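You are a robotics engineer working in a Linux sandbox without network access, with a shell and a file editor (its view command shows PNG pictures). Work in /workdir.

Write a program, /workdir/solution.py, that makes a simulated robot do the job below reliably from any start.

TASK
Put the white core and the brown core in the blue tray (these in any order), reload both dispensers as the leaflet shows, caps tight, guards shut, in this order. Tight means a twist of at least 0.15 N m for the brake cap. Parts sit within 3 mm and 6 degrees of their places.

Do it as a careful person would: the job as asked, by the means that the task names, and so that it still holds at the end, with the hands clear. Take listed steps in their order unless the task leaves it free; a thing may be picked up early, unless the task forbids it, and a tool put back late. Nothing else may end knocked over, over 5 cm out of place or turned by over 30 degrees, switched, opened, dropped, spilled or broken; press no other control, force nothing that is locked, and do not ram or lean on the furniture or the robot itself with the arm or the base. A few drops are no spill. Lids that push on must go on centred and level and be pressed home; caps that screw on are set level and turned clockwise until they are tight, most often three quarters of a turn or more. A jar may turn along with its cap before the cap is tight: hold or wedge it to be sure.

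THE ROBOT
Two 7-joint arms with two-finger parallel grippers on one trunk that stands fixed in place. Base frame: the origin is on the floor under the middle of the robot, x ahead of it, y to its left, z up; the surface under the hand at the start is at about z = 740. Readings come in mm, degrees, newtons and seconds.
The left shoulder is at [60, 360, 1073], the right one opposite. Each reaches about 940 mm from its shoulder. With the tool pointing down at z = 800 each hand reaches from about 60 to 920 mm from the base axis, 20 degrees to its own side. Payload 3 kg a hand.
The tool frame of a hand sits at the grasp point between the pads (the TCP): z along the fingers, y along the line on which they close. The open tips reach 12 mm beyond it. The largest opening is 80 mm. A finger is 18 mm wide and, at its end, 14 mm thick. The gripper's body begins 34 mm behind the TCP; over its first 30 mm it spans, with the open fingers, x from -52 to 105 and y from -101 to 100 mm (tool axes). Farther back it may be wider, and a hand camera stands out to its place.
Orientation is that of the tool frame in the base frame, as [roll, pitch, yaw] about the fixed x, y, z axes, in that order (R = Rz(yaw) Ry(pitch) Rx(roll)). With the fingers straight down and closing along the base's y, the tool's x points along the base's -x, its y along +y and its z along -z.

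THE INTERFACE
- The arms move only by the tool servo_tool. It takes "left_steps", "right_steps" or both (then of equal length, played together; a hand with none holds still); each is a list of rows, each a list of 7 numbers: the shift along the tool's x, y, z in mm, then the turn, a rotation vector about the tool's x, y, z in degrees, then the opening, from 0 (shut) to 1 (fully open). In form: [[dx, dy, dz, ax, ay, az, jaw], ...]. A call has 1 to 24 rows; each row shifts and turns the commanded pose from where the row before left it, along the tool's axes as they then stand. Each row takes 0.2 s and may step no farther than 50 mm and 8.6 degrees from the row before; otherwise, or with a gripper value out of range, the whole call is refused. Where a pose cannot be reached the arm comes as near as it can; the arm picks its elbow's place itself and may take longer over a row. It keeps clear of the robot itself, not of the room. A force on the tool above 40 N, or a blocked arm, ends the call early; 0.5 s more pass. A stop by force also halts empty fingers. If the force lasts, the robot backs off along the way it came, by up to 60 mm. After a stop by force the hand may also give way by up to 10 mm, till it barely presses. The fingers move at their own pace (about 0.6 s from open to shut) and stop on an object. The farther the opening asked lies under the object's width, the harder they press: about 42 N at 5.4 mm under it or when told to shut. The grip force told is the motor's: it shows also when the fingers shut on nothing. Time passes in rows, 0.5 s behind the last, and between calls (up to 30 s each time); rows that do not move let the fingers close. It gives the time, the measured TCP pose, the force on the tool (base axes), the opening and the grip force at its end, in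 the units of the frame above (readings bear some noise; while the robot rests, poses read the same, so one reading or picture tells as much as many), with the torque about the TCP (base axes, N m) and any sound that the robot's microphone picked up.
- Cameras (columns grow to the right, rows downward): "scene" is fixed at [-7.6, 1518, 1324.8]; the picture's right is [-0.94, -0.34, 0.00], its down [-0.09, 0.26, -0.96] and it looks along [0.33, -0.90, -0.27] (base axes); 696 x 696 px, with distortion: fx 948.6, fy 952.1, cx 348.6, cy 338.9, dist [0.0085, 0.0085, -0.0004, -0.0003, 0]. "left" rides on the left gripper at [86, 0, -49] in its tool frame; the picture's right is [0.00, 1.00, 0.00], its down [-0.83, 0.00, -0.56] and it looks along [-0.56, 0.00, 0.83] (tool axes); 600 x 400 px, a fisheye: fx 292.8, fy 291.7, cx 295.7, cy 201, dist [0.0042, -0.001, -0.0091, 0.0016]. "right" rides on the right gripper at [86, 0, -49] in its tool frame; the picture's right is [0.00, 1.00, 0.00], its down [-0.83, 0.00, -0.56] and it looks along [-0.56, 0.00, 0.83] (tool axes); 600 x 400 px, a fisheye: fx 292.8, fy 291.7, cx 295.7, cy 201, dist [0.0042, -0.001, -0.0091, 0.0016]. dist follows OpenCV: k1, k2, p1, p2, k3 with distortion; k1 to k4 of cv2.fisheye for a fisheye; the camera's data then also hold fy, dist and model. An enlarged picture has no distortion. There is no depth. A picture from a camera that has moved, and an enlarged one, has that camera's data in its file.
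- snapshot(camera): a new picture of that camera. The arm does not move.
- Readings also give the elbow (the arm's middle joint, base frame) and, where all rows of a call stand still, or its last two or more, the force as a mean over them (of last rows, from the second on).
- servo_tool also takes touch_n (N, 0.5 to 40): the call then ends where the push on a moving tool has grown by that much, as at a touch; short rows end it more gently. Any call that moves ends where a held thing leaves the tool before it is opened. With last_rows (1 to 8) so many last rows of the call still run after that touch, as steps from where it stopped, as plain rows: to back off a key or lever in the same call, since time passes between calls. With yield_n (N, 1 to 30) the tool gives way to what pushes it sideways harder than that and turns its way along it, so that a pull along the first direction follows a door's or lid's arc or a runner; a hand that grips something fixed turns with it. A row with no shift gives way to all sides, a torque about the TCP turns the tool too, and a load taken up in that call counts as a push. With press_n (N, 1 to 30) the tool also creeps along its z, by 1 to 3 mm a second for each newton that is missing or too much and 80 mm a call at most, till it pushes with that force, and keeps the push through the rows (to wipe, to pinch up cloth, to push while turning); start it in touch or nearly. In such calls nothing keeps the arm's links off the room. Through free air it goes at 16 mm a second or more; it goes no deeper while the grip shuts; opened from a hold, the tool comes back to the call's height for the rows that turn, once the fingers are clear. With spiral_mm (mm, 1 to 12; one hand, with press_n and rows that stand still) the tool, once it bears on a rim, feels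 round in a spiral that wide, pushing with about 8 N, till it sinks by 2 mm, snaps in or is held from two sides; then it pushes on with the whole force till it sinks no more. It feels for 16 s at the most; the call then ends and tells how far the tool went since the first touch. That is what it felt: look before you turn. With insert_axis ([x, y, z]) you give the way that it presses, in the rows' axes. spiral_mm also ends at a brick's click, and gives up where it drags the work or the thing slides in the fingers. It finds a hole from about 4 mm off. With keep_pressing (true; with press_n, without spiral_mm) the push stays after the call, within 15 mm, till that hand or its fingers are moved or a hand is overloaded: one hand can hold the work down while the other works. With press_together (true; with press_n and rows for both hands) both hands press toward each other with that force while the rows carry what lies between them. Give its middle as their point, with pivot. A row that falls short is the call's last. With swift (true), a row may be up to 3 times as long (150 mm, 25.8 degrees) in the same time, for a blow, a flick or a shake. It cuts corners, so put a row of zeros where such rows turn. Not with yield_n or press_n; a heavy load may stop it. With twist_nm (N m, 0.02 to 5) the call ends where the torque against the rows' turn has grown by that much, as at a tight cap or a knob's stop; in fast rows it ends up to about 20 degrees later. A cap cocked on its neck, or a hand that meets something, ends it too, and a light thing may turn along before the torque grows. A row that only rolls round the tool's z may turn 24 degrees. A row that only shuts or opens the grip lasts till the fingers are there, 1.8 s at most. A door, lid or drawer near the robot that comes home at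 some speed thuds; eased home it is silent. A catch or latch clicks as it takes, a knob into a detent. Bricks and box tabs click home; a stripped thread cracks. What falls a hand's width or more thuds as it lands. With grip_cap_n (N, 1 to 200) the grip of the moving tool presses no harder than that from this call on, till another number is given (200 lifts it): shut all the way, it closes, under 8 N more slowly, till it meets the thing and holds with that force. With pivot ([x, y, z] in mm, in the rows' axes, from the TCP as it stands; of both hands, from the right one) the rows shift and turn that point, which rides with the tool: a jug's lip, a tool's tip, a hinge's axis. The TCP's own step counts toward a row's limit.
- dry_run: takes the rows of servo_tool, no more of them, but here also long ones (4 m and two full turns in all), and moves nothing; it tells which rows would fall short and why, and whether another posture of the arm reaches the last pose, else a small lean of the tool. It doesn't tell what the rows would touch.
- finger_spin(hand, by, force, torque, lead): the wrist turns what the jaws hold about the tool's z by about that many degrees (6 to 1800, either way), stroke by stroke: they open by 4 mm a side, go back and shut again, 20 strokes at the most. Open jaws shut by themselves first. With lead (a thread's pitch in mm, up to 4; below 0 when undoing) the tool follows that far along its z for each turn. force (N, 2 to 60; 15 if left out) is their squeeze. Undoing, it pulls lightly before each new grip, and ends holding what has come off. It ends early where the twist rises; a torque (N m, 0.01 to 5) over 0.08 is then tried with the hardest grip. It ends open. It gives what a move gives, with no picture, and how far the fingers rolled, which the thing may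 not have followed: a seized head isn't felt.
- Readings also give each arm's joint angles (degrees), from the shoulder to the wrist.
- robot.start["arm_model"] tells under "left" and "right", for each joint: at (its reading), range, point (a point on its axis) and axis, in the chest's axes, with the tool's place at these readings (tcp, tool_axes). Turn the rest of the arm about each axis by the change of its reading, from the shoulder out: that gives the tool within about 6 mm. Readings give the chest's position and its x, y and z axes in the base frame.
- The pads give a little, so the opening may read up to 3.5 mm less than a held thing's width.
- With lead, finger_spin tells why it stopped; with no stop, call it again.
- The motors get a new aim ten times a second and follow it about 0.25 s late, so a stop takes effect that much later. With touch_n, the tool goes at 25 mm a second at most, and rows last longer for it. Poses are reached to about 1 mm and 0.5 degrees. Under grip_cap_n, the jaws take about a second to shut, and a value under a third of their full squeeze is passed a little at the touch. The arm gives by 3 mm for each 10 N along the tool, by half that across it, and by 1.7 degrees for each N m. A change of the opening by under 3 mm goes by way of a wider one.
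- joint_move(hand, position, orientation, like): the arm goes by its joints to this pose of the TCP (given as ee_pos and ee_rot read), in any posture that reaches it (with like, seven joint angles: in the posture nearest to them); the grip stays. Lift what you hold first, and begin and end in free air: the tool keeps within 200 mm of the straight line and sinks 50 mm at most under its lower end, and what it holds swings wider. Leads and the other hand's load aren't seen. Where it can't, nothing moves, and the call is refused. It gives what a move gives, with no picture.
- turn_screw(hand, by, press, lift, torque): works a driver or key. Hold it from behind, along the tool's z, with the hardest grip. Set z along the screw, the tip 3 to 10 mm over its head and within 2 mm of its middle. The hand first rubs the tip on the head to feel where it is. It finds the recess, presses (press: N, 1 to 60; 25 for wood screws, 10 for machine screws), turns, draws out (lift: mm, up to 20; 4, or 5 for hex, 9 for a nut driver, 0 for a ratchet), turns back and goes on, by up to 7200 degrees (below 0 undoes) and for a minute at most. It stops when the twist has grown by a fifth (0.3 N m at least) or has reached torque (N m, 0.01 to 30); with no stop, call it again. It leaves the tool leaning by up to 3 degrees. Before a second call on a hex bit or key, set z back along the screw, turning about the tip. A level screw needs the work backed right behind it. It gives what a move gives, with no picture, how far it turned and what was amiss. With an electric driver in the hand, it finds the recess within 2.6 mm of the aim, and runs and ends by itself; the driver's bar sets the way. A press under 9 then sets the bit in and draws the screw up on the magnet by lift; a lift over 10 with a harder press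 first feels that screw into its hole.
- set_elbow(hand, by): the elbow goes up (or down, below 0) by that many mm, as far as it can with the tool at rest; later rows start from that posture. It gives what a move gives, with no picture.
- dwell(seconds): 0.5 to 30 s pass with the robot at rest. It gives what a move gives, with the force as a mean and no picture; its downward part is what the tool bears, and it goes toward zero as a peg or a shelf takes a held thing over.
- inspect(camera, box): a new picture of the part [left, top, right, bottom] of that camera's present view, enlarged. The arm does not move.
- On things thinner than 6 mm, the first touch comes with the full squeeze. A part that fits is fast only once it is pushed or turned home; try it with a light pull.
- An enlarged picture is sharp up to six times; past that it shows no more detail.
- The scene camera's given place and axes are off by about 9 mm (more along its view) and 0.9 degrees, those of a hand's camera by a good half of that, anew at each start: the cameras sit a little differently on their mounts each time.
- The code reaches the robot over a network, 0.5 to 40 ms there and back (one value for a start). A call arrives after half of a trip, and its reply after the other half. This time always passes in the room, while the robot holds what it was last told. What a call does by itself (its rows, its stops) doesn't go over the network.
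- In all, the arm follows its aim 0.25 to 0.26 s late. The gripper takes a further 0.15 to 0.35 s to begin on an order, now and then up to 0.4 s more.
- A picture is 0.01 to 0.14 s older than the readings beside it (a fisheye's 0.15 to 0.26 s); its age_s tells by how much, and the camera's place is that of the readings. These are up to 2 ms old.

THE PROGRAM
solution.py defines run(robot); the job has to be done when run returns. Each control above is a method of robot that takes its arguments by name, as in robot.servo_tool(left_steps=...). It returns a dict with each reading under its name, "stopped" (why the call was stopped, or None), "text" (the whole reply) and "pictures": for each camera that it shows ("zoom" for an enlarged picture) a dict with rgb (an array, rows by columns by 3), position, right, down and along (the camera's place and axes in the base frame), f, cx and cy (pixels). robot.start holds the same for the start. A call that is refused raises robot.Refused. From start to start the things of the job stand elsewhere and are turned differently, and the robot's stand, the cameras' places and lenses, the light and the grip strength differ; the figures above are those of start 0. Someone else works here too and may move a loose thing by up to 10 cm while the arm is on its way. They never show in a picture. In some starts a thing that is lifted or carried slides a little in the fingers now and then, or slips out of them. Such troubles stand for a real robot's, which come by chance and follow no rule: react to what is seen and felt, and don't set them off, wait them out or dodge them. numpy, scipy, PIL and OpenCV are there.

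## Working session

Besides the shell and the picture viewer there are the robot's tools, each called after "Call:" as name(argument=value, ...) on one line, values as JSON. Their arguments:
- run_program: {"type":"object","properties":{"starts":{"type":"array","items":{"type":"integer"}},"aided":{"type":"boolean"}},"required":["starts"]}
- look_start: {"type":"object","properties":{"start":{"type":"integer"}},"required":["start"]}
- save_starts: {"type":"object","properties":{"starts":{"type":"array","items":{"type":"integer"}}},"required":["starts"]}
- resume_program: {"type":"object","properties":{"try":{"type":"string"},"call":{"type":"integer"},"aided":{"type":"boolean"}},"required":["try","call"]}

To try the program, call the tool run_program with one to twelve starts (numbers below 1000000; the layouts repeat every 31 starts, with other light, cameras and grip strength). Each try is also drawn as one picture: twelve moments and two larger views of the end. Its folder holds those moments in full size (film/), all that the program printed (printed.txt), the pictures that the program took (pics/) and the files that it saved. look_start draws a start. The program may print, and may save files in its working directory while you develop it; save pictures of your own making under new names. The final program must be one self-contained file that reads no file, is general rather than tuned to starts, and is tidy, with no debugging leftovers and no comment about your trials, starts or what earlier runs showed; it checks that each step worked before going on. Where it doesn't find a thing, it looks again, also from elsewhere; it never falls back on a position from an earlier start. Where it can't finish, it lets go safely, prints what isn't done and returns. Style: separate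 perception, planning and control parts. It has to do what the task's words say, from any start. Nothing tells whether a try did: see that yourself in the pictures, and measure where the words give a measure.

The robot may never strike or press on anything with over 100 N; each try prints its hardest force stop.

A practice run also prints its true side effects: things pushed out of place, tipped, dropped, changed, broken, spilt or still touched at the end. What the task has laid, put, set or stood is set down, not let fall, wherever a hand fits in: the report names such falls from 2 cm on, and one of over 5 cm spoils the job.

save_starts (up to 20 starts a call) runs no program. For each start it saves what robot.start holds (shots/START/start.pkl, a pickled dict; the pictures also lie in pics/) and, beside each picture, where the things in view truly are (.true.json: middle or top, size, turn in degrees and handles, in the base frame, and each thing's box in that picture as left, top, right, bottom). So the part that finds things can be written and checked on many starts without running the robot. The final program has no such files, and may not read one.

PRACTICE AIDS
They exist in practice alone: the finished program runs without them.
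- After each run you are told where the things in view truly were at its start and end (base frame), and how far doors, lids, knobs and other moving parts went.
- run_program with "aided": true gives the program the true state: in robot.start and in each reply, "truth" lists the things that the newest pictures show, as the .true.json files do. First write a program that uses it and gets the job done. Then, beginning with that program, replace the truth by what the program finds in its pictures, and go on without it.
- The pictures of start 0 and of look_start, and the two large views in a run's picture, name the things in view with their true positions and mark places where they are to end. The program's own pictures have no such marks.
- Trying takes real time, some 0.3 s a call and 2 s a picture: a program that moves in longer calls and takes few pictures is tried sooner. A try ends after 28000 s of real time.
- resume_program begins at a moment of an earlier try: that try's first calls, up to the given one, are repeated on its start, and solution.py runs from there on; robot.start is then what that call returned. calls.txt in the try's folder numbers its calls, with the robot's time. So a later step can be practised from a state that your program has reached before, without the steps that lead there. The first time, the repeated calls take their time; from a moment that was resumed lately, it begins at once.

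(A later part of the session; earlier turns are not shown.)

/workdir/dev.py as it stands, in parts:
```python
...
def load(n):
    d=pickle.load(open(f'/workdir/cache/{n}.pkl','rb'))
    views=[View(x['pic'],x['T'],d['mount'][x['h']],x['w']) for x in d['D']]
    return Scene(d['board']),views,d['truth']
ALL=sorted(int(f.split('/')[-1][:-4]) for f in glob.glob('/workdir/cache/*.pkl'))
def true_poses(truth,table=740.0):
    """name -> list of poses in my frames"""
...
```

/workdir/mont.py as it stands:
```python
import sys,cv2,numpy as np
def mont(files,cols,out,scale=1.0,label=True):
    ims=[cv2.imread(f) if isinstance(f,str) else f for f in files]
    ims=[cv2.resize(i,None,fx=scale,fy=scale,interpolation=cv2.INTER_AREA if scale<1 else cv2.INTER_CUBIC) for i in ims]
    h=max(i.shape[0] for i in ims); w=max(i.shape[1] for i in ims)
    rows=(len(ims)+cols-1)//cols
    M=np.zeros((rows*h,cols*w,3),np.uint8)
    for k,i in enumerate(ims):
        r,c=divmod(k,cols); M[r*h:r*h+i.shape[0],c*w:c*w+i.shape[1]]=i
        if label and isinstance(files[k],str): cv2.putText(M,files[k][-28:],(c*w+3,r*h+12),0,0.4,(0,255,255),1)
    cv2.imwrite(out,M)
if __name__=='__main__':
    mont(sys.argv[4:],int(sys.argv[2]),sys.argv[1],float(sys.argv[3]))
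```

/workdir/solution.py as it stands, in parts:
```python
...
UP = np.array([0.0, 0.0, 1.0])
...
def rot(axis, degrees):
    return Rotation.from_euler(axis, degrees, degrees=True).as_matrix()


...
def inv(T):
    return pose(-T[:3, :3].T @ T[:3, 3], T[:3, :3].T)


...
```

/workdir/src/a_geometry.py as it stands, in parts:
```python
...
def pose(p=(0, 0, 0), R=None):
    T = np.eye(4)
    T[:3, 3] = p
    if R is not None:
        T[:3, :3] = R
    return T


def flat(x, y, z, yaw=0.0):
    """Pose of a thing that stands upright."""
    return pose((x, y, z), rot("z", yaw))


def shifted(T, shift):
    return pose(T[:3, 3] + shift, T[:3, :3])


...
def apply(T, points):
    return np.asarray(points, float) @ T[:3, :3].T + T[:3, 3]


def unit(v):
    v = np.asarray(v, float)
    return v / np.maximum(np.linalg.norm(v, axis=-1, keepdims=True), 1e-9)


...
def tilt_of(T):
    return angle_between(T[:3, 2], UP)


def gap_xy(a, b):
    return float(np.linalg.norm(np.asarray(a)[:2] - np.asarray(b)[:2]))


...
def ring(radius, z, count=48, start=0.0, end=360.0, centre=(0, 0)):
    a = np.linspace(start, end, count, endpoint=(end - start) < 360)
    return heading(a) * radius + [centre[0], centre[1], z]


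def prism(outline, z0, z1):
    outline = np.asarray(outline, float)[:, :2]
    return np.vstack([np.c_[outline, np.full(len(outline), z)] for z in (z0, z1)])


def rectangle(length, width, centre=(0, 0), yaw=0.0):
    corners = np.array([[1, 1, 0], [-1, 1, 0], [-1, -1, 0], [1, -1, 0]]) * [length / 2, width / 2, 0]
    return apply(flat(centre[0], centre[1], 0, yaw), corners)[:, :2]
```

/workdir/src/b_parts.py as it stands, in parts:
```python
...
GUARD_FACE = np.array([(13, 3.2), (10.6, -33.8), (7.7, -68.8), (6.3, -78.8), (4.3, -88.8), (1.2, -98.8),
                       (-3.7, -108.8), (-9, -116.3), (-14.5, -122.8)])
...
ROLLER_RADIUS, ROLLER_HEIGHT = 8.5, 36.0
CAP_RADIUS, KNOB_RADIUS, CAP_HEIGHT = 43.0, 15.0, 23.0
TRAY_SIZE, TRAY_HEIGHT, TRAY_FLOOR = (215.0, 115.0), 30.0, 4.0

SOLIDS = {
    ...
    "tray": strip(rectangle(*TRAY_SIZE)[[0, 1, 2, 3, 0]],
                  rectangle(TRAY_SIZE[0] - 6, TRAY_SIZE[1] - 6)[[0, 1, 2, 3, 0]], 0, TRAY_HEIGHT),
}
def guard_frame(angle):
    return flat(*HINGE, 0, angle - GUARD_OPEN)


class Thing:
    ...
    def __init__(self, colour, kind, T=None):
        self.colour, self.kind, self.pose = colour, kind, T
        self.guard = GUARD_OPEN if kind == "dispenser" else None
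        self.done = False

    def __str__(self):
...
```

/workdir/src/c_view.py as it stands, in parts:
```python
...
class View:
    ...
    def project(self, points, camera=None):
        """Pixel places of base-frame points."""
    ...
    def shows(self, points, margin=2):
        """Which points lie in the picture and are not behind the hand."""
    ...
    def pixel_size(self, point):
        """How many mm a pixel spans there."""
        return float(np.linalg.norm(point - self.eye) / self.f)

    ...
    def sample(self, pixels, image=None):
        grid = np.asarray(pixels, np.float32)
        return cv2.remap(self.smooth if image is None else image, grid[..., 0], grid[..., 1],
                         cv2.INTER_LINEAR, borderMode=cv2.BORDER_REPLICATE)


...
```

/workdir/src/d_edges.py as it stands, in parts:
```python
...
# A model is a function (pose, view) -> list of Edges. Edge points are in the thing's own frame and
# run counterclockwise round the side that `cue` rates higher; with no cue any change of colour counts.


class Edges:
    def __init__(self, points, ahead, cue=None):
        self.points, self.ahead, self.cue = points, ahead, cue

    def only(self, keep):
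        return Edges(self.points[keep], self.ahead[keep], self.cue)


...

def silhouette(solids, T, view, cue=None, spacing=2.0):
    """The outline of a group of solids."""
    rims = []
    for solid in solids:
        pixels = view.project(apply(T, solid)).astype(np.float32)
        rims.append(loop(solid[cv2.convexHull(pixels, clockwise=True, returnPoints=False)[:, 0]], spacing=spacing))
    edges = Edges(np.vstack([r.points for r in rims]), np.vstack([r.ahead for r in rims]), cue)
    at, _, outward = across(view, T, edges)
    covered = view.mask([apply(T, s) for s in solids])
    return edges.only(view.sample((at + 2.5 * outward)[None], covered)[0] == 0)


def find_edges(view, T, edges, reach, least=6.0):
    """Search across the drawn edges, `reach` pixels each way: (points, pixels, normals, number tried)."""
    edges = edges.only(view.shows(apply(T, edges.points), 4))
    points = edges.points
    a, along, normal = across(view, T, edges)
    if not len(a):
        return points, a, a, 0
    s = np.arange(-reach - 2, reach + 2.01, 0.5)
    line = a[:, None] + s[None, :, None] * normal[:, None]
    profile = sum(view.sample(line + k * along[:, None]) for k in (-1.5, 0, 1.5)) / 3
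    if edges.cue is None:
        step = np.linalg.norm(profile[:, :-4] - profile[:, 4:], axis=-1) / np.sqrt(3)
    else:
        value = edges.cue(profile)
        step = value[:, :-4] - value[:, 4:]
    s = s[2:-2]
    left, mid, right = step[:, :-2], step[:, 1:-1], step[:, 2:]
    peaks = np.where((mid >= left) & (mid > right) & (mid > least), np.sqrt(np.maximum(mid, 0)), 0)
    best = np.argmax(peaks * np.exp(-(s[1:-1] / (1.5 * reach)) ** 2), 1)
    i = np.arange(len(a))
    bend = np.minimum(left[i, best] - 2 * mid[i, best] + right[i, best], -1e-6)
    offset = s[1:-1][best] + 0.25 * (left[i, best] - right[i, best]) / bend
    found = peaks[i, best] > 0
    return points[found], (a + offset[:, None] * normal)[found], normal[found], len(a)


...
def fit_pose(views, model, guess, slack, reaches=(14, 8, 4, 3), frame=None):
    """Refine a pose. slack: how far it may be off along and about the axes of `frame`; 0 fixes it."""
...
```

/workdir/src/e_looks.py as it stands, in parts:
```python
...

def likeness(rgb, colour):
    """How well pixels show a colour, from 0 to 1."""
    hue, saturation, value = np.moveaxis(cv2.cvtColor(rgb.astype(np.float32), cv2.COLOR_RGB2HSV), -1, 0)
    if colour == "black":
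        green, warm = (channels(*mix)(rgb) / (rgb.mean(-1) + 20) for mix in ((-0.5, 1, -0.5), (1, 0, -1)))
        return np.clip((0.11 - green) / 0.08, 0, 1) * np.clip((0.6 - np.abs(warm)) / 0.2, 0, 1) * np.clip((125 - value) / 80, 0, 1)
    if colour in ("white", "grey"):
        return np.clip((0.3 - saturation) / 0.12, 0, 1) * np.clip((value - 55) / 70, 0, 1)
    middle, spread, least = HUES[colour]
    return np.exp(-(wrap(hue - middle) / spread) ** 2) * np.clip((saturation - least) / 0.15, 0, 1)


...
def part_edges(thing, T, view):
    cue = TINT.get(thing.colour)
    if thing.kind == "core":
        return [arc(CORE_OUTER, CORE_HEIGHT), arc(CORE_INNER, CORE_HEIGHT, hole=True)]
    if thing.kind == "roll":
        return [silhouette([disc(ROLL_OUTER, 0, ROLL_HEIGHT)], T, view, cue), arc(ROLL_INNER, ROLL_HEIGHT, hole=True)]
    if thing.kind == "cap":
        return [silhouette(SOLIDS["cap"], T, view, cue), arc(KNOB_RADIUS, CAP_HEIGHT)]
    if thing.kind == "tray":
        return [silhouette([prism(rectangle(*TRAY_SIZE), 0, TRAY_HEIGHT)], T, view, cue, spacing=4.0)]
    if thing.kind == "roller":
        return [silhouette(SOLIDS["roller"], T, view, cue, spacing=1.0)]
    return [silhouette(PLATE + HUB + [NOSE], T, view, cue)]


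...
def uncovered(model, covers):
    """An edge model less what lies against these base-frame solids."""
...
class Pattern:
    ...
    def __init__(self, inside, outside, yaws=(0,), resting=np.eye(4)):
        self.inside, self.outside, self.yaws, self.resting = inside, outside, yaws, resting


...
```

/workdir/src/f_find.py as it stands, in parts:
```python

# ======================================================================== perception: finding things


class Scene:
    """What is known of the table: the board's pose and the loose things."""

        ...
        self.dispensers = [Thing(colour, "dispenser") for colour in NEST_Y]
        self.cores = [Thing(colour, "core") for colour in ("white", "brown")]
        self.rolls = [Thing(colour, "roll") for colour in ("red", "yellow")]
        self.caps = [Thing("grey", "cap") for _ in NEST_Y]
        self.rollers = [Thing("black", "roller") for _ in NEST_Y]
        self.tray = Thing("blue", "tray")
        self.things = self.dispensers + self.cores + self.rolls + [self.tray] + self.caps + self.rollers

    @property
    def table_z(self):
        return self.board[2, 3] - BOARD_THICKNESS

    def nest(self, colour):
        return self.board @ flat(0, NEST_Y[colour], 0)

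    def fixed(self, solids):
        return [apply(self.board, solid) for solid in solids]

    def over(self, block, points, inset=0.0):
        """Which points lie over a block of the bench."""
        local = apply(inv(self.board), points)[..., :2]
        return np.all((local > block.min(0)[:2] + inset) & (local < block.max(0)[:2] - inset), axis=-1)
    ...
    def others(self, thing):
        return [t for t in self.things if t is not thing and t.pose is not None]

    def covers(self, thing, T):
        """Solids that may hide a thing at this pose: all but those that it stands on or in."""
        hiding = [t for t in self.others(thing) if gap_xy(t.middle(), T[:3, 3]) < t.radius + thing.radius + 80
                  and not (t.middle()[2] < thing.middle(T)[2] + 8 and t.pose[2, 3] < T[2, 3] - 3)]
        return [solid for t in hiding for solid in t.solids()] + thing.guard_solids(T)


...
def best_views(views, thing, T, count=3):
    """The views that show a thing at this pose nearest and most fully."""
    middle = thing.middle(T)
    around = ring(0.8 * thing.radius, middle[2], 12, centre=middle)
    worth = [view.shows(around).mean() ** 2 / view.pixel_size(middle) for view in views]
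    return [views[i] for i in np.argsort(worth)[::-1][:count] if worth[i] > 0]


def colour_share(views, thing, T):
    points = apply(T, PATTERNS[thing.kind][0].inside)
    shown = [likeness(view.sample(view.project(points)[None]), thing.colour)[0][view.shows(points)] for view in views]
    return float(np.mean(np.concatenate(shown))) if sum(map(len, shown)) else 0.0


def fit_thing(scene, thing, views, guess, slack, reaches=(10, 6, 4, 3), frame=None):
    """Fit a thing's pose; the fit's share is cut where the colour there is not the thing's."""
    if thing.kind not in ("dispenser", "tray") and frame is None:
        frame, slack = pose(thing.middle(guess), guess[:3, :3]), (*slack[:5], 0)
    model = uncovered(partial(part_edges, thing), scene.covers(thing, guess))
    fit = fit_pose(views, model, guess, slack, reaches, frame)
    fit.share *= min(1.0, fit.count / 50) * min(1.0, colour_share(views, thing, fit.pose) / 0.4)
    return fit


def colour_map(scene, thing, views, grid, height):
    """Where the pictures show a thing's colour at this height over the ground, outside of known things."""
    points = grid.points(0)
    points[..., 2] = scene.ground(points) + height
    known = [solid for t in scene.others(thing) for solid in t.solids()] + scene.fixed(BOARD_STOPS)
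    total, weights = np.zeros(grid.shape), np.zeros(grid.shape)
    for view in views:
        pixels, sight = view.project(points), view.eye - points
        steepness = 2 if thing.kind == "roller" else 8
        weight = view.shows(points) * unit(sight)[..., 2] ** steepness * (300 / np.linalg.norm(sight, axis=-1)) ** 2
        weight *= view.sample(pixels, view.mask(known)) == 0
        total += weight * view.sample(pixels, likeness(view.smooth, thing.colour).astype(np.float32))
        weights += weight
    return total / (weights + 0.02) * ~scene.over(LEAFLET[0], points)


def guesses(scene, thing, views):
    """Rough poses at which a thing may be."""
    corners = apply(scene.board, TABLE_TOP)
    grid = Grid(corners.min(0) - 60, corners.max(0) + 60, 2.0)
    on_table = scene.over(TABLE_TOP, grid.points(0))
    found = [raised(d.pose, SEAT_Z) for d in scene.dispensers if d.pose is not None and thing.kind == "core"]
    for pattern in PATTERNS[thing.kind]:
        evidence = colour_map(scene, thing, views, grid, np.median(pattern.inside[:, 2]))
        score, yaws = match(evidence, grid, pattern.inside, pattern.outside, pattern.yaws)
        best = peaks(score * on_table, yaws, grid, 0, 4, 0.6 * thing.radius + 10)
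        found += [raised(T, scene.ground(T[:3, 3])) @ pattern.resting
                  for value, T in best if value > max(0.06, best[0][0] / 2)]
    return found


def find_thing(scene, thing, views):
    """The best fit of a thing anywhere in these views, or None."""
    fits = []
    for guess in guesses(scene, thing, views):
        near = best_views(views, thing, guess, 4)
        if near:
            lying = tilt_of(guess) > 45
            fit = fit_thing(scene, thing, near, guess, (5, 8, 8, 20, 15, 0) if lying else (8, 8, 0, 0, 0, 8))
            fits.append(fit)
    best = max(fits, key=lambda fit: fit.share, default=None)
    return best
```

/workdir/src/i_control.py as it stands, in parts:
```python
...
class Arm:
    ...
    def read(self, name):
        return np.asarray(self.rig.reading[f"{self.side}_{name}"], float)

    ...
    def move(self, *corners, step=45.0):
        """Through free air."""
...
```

View /workdir/v/s.png

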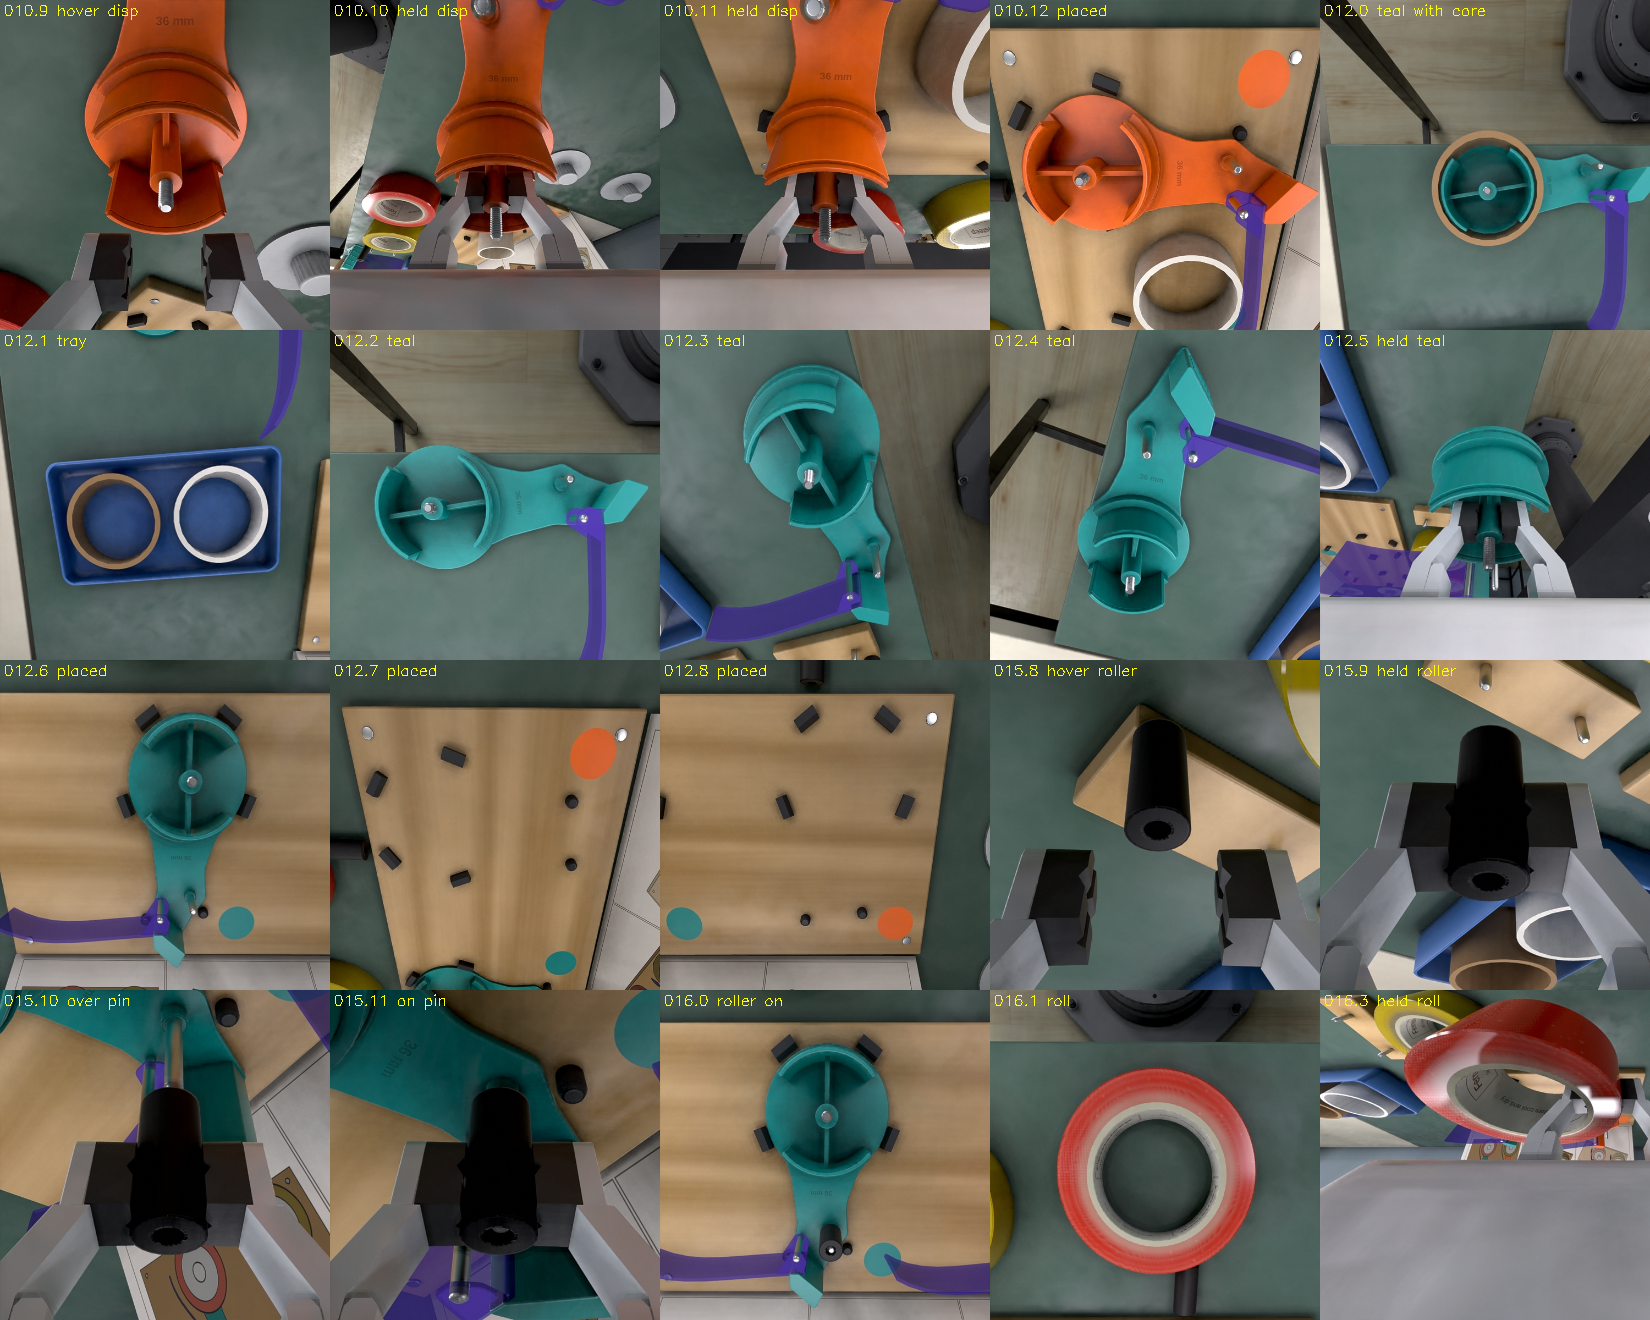

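```bash
cd /workdir; python - <<'E'
s=open('src/b_parts.py').read()
s=s.replace('''TRAY_SIZE, TRAY_HEIGHT, TRAY_FLOOR = (215.0, 115.0), 30.0, 4.0
''','''TRAY_SIZE, TRAY_HEIGHT, TRAY_FLOOR = (215.0, 115.0), 29.5, 4.0
TRAY_OUTSIDE = np.vstack([ring(9, z, 4, a, a + 90, corner) for size, z in (((188, 89), 0), ((197, 97), TRAY_HEIGHT))
                          for a, corner in zip((0, 90, 180, 270), rectangle(*size))])
''')
s=s.replace("rectangle(TRAY_SIZE[0] - 6, TRAY_SIZE[1] - 6)[[0, 1, 2, 3, 0]]","rectangle(205, 105)[[0, 1, 2, 3, 0]]")
s=s.replace('''        self.done = False
''','''        self.base = None  # the dispenser or tray that carries it
        self.held = self.done = False
''')
s=s.replace('''    @property
    def radius(self):''','''    @property
    def round(self):
        return self.kind not in ("dispenser", "tray")

    @property
    def radius(self):''')
open('src/b_parts.py','w').write(s)

s=open('src/d_edges.py').read()
s=s.replace('''# run counterclockwise round the side that `cue` rates higher; with no cue any change of colour counts.
''','''# run counterclockwise round the side that `cue` rates higher; with no cue any change of colour counts.
# Where `inside` is given, it has to accept the colour on that side.
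''')
s=s.replace('''    def __init__(self, points, ahead, cue=None):
        self.points, self.ahead, self.cue = points, ahead, cue
''','''    def __init__(self, points, ahead, cue=None, inside=None):
        self.points, self.ahead, self.cue, self.inside = points, ahead, cue, inside
''').replace("self.ahead[keep], self.cue)","self.ahead[keep], self.cue, self.inside)")
s=s.replace("def silhouette(solids, T, view, cue=None, spacing=2.0):","def silhouette(solids, T, view, cue=None, inside=None, spacing=2.0):")
s=s.replace("np.vstack([r.ahead for r in rims]), cue)","np.vstack([r.ahead for r in rims]), cue, inside)")
s=s.replace('''    s = s[2:-2]
''','''    if edges.inside is not None:
        step = step * edges.inside(view.sample(line - 2.5 * normal[:, None]))[:, 2:-2]
    s = s[2:-2]
''')
open('src/d_edges.py','w').write(s)

s=open('src/e_looks.py').read()
s=s.replace('''        return np.clip((0.11 - green) / 0.08, 0, 1) * np.clip((0.6 - np.abs(warm)) / 0.2, 0, 1) * np.clip((125 - value) / 80, 0, 1)
''','''        return ramp(green, 0.11, 0.03) * ramp(np.abs(warm), 0.6, 0.4) * ramp(value, 125, 45)
''').replace("np.clip((0.3 - saturation) / 0.12, 0, 1) * np.clip((value - 55) / 70, 0, 1)","ramp(saturation, 0.28, 0.18) * ramp(value, 50, 110)")
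s=s.replace("np.clip((saturation - least) / 0.15, 0, 1)","ramp(saturation, least, least + 0.15)")
s=s.replace('''def likeness(''','''def ramp(value, zero_at, one_at):
    return np.clip((value - zero_at) / (one_at - zero_at), 0, 1)


def likeness(''')
s=s.replace("[prism(rectangle(*TRAY_SIZE), 0, TRAY_HEIGHT)]","[TRAY_OUTSIDE]")
s=s.replace('''T, view, cue, spacing=1.0)]''','''T, view, cue, lambda rgb: ramp(likeness(rgb, "black"), 0.1, 0.4), 1.0)]''')
open('src/e_looks.py','w').write(s)

s=open('src/f_find.py').read()
s=s.replace('''    def covers(self, thing, T):''','''    def move(self, thing, T):
        """Note a thing's pose; what it carries goes with it."""
        if thing.pose is not None:
            for rider in self.others(thing):
                if rider.base is thing:
                    rider.pose = T @ inv(thing.pose) @ rider.pose
        thing.pose = T

    def covers(self, thing, T):''')
a=s.index('def fit_thing'); b=s.index('def colour_map')
s=s[:a]+'''def fit_thing(scene, thing, views, guess, slack, reaches=(10, 6, 4, 3), frame=None):
    """Fit a thing's pose; the fit's share is cut where little is seen or the colour is not the thing's."""
    model = uncovered(partial(part_edges, thing), scene.covers(thing, guess))
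    fit = fit_pose(views, model, guess, slack, reaches, pose(thing.middle(guess)) if frame is None else frame)
    fit.share *= ramp(fit.count, 0, 30) * ramp(colour_share(views, thing, fit.pose), 0.15, 0.35)
    if thing.kind == "roller" and tilt_of(fit.pose) > 90:
        fit.pose = fit.pose @ pose(UP * ROLLER_HEIGHT, rot("x", 180))
    return fit


def fit_resting(scene, thing, views, guess):
    """Fit a thing that keeps its height and its tilt."""
    turns = not thing.round or tilt_of(guess) > LYING
    return fit_thing(scene, thing, views, guess, (8, 8, 0, 0, 0, 10 * turns))


def fit_freely(scene, thing, views, guess):
    return fit_thing(scene, thing, views, guess, (8, 8, 6, 10, 10, 10), (12, 8, 6, 4, 3))


def fit_in_hand(scene, thing, view):
    """Fit a thing between the pads, where it can have slid and swung."""
    slack = (4, 0.6, 3, 1, 4, 4 if thing.kind == "dispenser" else 0)
    fits = []
    for slide in ((0, 0, 0), (0, 0, 6), (6, 0, 0), (-6, 0, 0), (0, 0, -6)):
        guess = shifted(thing.pose, view.tool[:3, :3] @ slide)
        reaches = [round(mm / view.pixel_size(view.tool[:3, 3])) + 2 for mm in (5, 3, 1.5, 0.7, 0.4)]
        fits.append(fit_thing(scene, thing, [view], guess, slack, reaches, view.tool))
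        if fits[-1].share > CLEAR:
            break
    return max(fits, key=lambda fit: fit.share)


def guard_angle(dispenser, views):
    """How far a dispenser's guard stands open, or None if the views do not show it."""
    face = np.vstack([np.c_[GUARD_FACE[1:], np.full(len(GUARD_FACE) - 1, z)] for z in (25, 35, 45)])
    maps = [likeness(view.smooth, "purple").astype(np.float32) for view in views]

    def purple(angle):
        points = apply(dispenser.pose @ guard_frame(angle), face)
        return np.mean([view.sample(view.project(points)[None], m)[0] * view.shows(points)
                        for view, m in zip(views, maps)])

    rough = max(np.arange(0.0, 111), key=purple)
    if purple(rough) < 0.08:
        return None
    fit = fit_pose(views, guard_edges, dispenser.pose @ guard_frame(rough), (0, 0, 0, 0, 0, 4), (8, 5, 3))
    return rough + (fit.x[0] if fit.count > 20 else 0.0)


'''+s[b:]
a=s.index('def find_thing')
s=s[:a]+'''def find_thing(scene, thing, views):
    """A thing's pose anywhere in these views, or None."""
    fits = []
    for guess in guesses(scene, thing, views):
        near = best_views(views, thing, guess, 4)
        if not near:
            continue
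        fit = fit_resting(scene, thing, near, guess)
        if len(near) > 1 and 0.15 < fit.share < CLEAR:
            askew = fit_freely(scene, thing, near, fit.pose)
            fit = askew if askew.share > fit.share + 0.1 else fit
        fits.append(fit)
        if fit.share > CLEAR:
            break
    best = max(fits, key=lambda fit: fit.share, default=None)
    return best.pose if best is not None and best.share > ENOUGH else None


def in_plain_view(views, thing):
    middle = thing.middle()
    around = ring(thing.radius, middle[2], 12, centre=middle)
    return any(view.shows(around).all() and unit(view.eye - middle)[2] > 0.6 for view in views)


def update_scene(scene, views, wanted=()):
    """Check the things that these views show, and follow those that have moved.

    A wanted thing that the views do not bear out loses its pose; any other keeps it.
    """
    strayed = {}
    for thing in scene.things:
        if thing.held or thing.pose is None or not (thing in wanted or in_plain_view(views, thing)):
            continue
        fit = fit_resting(scene, thing, best_views(views, thing, thing.pose) or views, thing.pose)
        if fit.share < ENOUGH:
            if thing in wanted or not thing.done:
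                strayed[thing] = thing.pose
        elif thing in wanted or (fit.share > CLEAR and gap_xy(thing.middle(fit.pose), thing.middle()) > 3):
            scene.move(thing, fit.pose)
    for thing in strayed:
        thing.pose = None
    for thing in scene.things:
        if thing in strayed or (thing.pose is None and thing in wanted):
            found = find_thing(scene, thing, views)
            thing.pose = None if found is None and thing in wanted else strayed.get(thing)
            if found is not None:
                scene.move(thing, found)
    for dispenser in scene.dispensers:
        if dispenser.pose is not None and not dispenser.held and in_plain_view(views, dispenser):
            angle = guard_angle(dispenser, best_views(views, dispenser, dispenser.pose))
            dispenser.guard = dispenser.guard if angle is None else angle
'''
s=s.replace('''# ======================================================================== perception: finding things
''','''# ======================================================================== perception: finding things

ENOUGH, CLEAR = 0.45, 0.8  # shares of a thing's edges that are seen where a fit draws them
LYING = 35.0  # a roller tilted more than this lies on its side
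''')
open('src/f_find.py','w').write(s)
E
cat > t6.py <<'E'
from dev import *
import time
for n in [int(a) for a in sys.argv[1:]] or ALL:
    sc,views,truth=load(n); P=true_poses(truth); t0=time.time(); out=[]
    update_scene(sc,views,sc.things); t1=time.time()
    update_scene(sc,views,sc.things)
    for th in sc.things:
        if th.pose is None: out.append('NONE'); continue
        f=fit_resting(sc,th,best_views(views,th,th.pose),th.pose)
        L=P[f'{th.colour} {th.kind}']
        e=min(gap_xy(th.middle(),th.middle(T)) for T in L) if L else -1
        out.append(f'{th.colour[0]}{th.kind[:2]} {f.share:.2f} {e:.1f}'+(f' t{tilt_of(th.pose):.0f}' if tilt_of(th.pose)>.1 else '')+(f' g{th.guard:.0f}' if th.guard else '')+('!!' if e>2 else ''))
    print(n,'|'.join(out),round(t1-t0),round(time.time()-t1),flush=True)
E
export OMP_NUM_THREADS=1 OPENBLAS_NUM_THREADS=1; (python t6.py 0 1 2 3 4 5 6 7 > o1 &  python t6.py 8 9 10 11 12 13 21 30 > o2; wait); cat o1 o2
```

```text
0 tdi 0.92 1.3 g70|odi 0.92 0.8 g70|wco 0.99 0.6|bco 0.95 0.6|rro 0.84 0.9|yro 0.92 0.4|btr 0.94 0.5|gca 0.92 0.6|gca 0.89 0.8|bro 0.91 1.4|bro 0.72 6.9 t90!! 29 3
1 tdi 0.88 1.5 g70|odi 0.94 0.9 g70|wco 0.91 0.6|bco 0.82 0.8|rro 0.94 1.1|yro 0.84 0.7|btr 0.72 2.4 t1!!|gca 0.90 0.4|gca 0.88 0.7|bro 0.97 0.8|bro 0.96 0.4 31 2
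2 tdi 0.86 1.3 g68|odi 0.94 1.2 g69|wco 0.88 1.4|bco 0.81 0.5|rro 0.94 1.2|yro 0.85 1.2|btr 0.73 0.6|gca 0.95 0.6|gca 0.97 0.3|bro 0.93 0.5|bro 0.84 0.5 31 2
3 tdi 0.91 0.1 g69|odi 0.95 1.0 g69|wco 0.99 0.6|bco 0.93 0.2|rro 0.84 0.5|yro 0.88 0.6 t0|btr 0.68 0.7|gca 0.80 0.8|gca 0.98 1.0|bro 1.00 0.1|bro 0.83 0.0 38 3
4 tdi 0.89 1.2 g70|odi 0.77 0.7 g69|wco 0.77 0.7 t1|bco 0.98 0.6|rro 0.73 0.5|yro 0.87 0.6|btr 0.83 0.9|gca 0.84 0.6|gca 0.85 1.6|bro 0.81 0.6|bro 0.84 0.2 t0 37 2
5 tdi 0.90 1.1 g70|odi 0.89 0.7 g68|wco 0.89 0.4|bco 0.89 0.3|rro 0.95 0.1|yro 0.88 0.7|btr 0.82 1.9|gca 0.91 0.6|gca 0.93 0.5|bro 0.95 1.2|bro 0.74 1.0 42 2
6 tdi 0.93 0.4 g70|odi 0.97 0.3 g70|wco 0.84 0.6 t1|bco 0.98 0.3|rro 0.70 0.6 t1|yro 0.88 0.4|btr 0.91 1.5|gca 0.95 0.6|gca 0.99 0.7|bro 0.92 0.5|bro 0.98 0.7 27 4
7 tdi 0.87 1.5 g69|odi 0.95 0.8 g70|wco 0.87 0.8 t1|bco 0.89 0.6|rro 0.86 0.7|yro 0.90 1.1|btr 0.91 1.2|gca 0.94 0.7|gca 0.90 1.1|bro 1.00 0.6|bro 0.93 0.2 26 4
8 tdi 0.94 0.7 g69|odi 0.92 0.9 g70|wco 0.97 0.8|bco 1.00 0.2|rro 0.76 0.5|yro 0.84 0.5|btr 0.82 0.5|gca 0.75 1.7|gca 0.85 2.0!!|bro 1.00 0.7|bro 0.98 0.5 26 2
9 tdi 0.86 1.1 g70|odi 0.93 0.6 g69|wco 0.97 1.0|bco 0.87 0.2|rro 0.82 0.2|yro 0.88 0.4|btr 0.82 0.9|gca 0.92 1.7|gca 0.84 0.4|bro 0.92 0.5|bro 0.85 0.5 30 2
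10 tdi 0.89 0.3 g70|odi 0.98 0.9 g69|wco 0.75 1.4 t2|bco 0.87 0.2|rro 0.92 0.6|yro 0.78 0.4|btr 0.83 1.6|gca 0.97 0.4|gca 0.96 0.7|bro 0.95 1.0|bro 0.70 1.0 t90 30 4
11 tdi 0.94 0.8 g69|odi 0.95 0.7 g69|wco 0.92 0.5|bco 0.97 0.2|rro 0.95 0.4|yro 0.87 0.8|btr 0.88 2.2 t1!!|gca 0.94 0.3|gca 0.99 0.9|bro 0.89 1.0|bro 0.97 1.1 32 3
12 tdi 0.84 1.2 g70|odi 0.93 0.4 g70|wco 0.93 0.2|bco 0.97 0.6|rro 0.92 0.6|yro 0.90 0.3|btr 0.80 1.0|gca 0.93 0.5|gca 0.92 0.4|bro 0.87 0.5|bro 1.00 0.6 33 2
13 tdi 0.93 0.7 g70|odi 0.94 1.2 g69|wco 0.99 0.9|bco 0.87 0.3|rro 0.92 0.6|yro 0.90 0.3|btr 0.97 0.7|gca 0.95 0.6|gca 0.92 1.1|bro 0.88 0.6|bro 0.80 1.4 42 2
21 tdi 0.90 1.5 g70|odi 0.94 0.9 g69|wco 1.00 1.0|bco 0.88 0.4|rro 0.88 0.9|yro 0.91 0.1|btr 0.83 0.7|gca 0.82 1.5|gca 0.90 0.5|bro 0.93 0.7|bro 0.96 0.2 26 2
30 tdi 0.83 0.7 g69|odi 0.92 1.3 g70|wco 0.84 1.0|bco 0.71 0.9|rro 0.95 0.7|yro 0.92 1.0|btr 0.89 0.5|gca 0.85 0.6|gca 0.82 1.6|bro 0.63 0.4 t68|bro 0.63 1.4 t1 29 4
```

```bash
cd /workdir; cat > t8.py <<'E'
from dev import *
sc,views,truth=load(0); P=true_poses(truth); ims=[]
for th in sc.things:
    if th.kind!='roller':
        L=P[f'{th.colour} {th.kind}']; th.pose=L[1 if th is sc.caps[1] and len(L)>1 else 0]
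th=sc.rollers[0]
for g in guesses(sc,th,views): print(th.middle(g),tilt_of(g))
for dx in range(-8,10,2):
    T=flat(562+dx,32,740,-2)@ON_ITS_SIDE; vs=best_views(views,th,T,4)
    out=[]
    for r in((10,6,4,3),(5,3,3),(3,3)):
        f=fit_thing(sc,th,vs,T,(8,8,0,0,0,10),r); out.append((round(f.share,2),f.count,round(th.middle(f.pose)[0]-562,1)))
    print(dx,np.array(out).ravel())
E
python t8.py
```

```text
[ 459.15 -240.2   772.15] 0.0
[553.15  31.8  758.15] 0.0
[575.15  29.8  758.15] 0.0
[431.15  47.8  758.15] 0.0
[563.15  33.8  748.65] 89.99999999999999
[ 459.15 -240.2   762.65] 89.99999999999999
-8 [  0.93 358.     0.1    0.73 242.    -5.3    0.71 227.    -6.3 ]
-6 [  0.93 360.     0.     0.8  278.    -0.3    0.73 248.    -4.6 ]
-4 [  0.73 360.     6.7    0.93 360.     0.     0.94 357.     0.  ]
-2 [  0.73 359.     6.7    0.93 360.     0.     0.93 360.     0.  ]
0 [  0.73 360.     6.7    0.93 360.     0.     0.93 360.     0.  ]
2 [  0.72 330.     6.8    0.93 339.    -0.     0.92 338.    -0.  ]
4 [  0.72 329.     6.8    0.72 330.     6.8    0.73 334.     6.8 ]
6 [  0.72 329.     6.8    0.72 331.     6.8    0.72 329.     6.8 ]
8 [  0.72 330.     6.8    0.72 329.     6.8    0.72 330.     6.8 ]
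```

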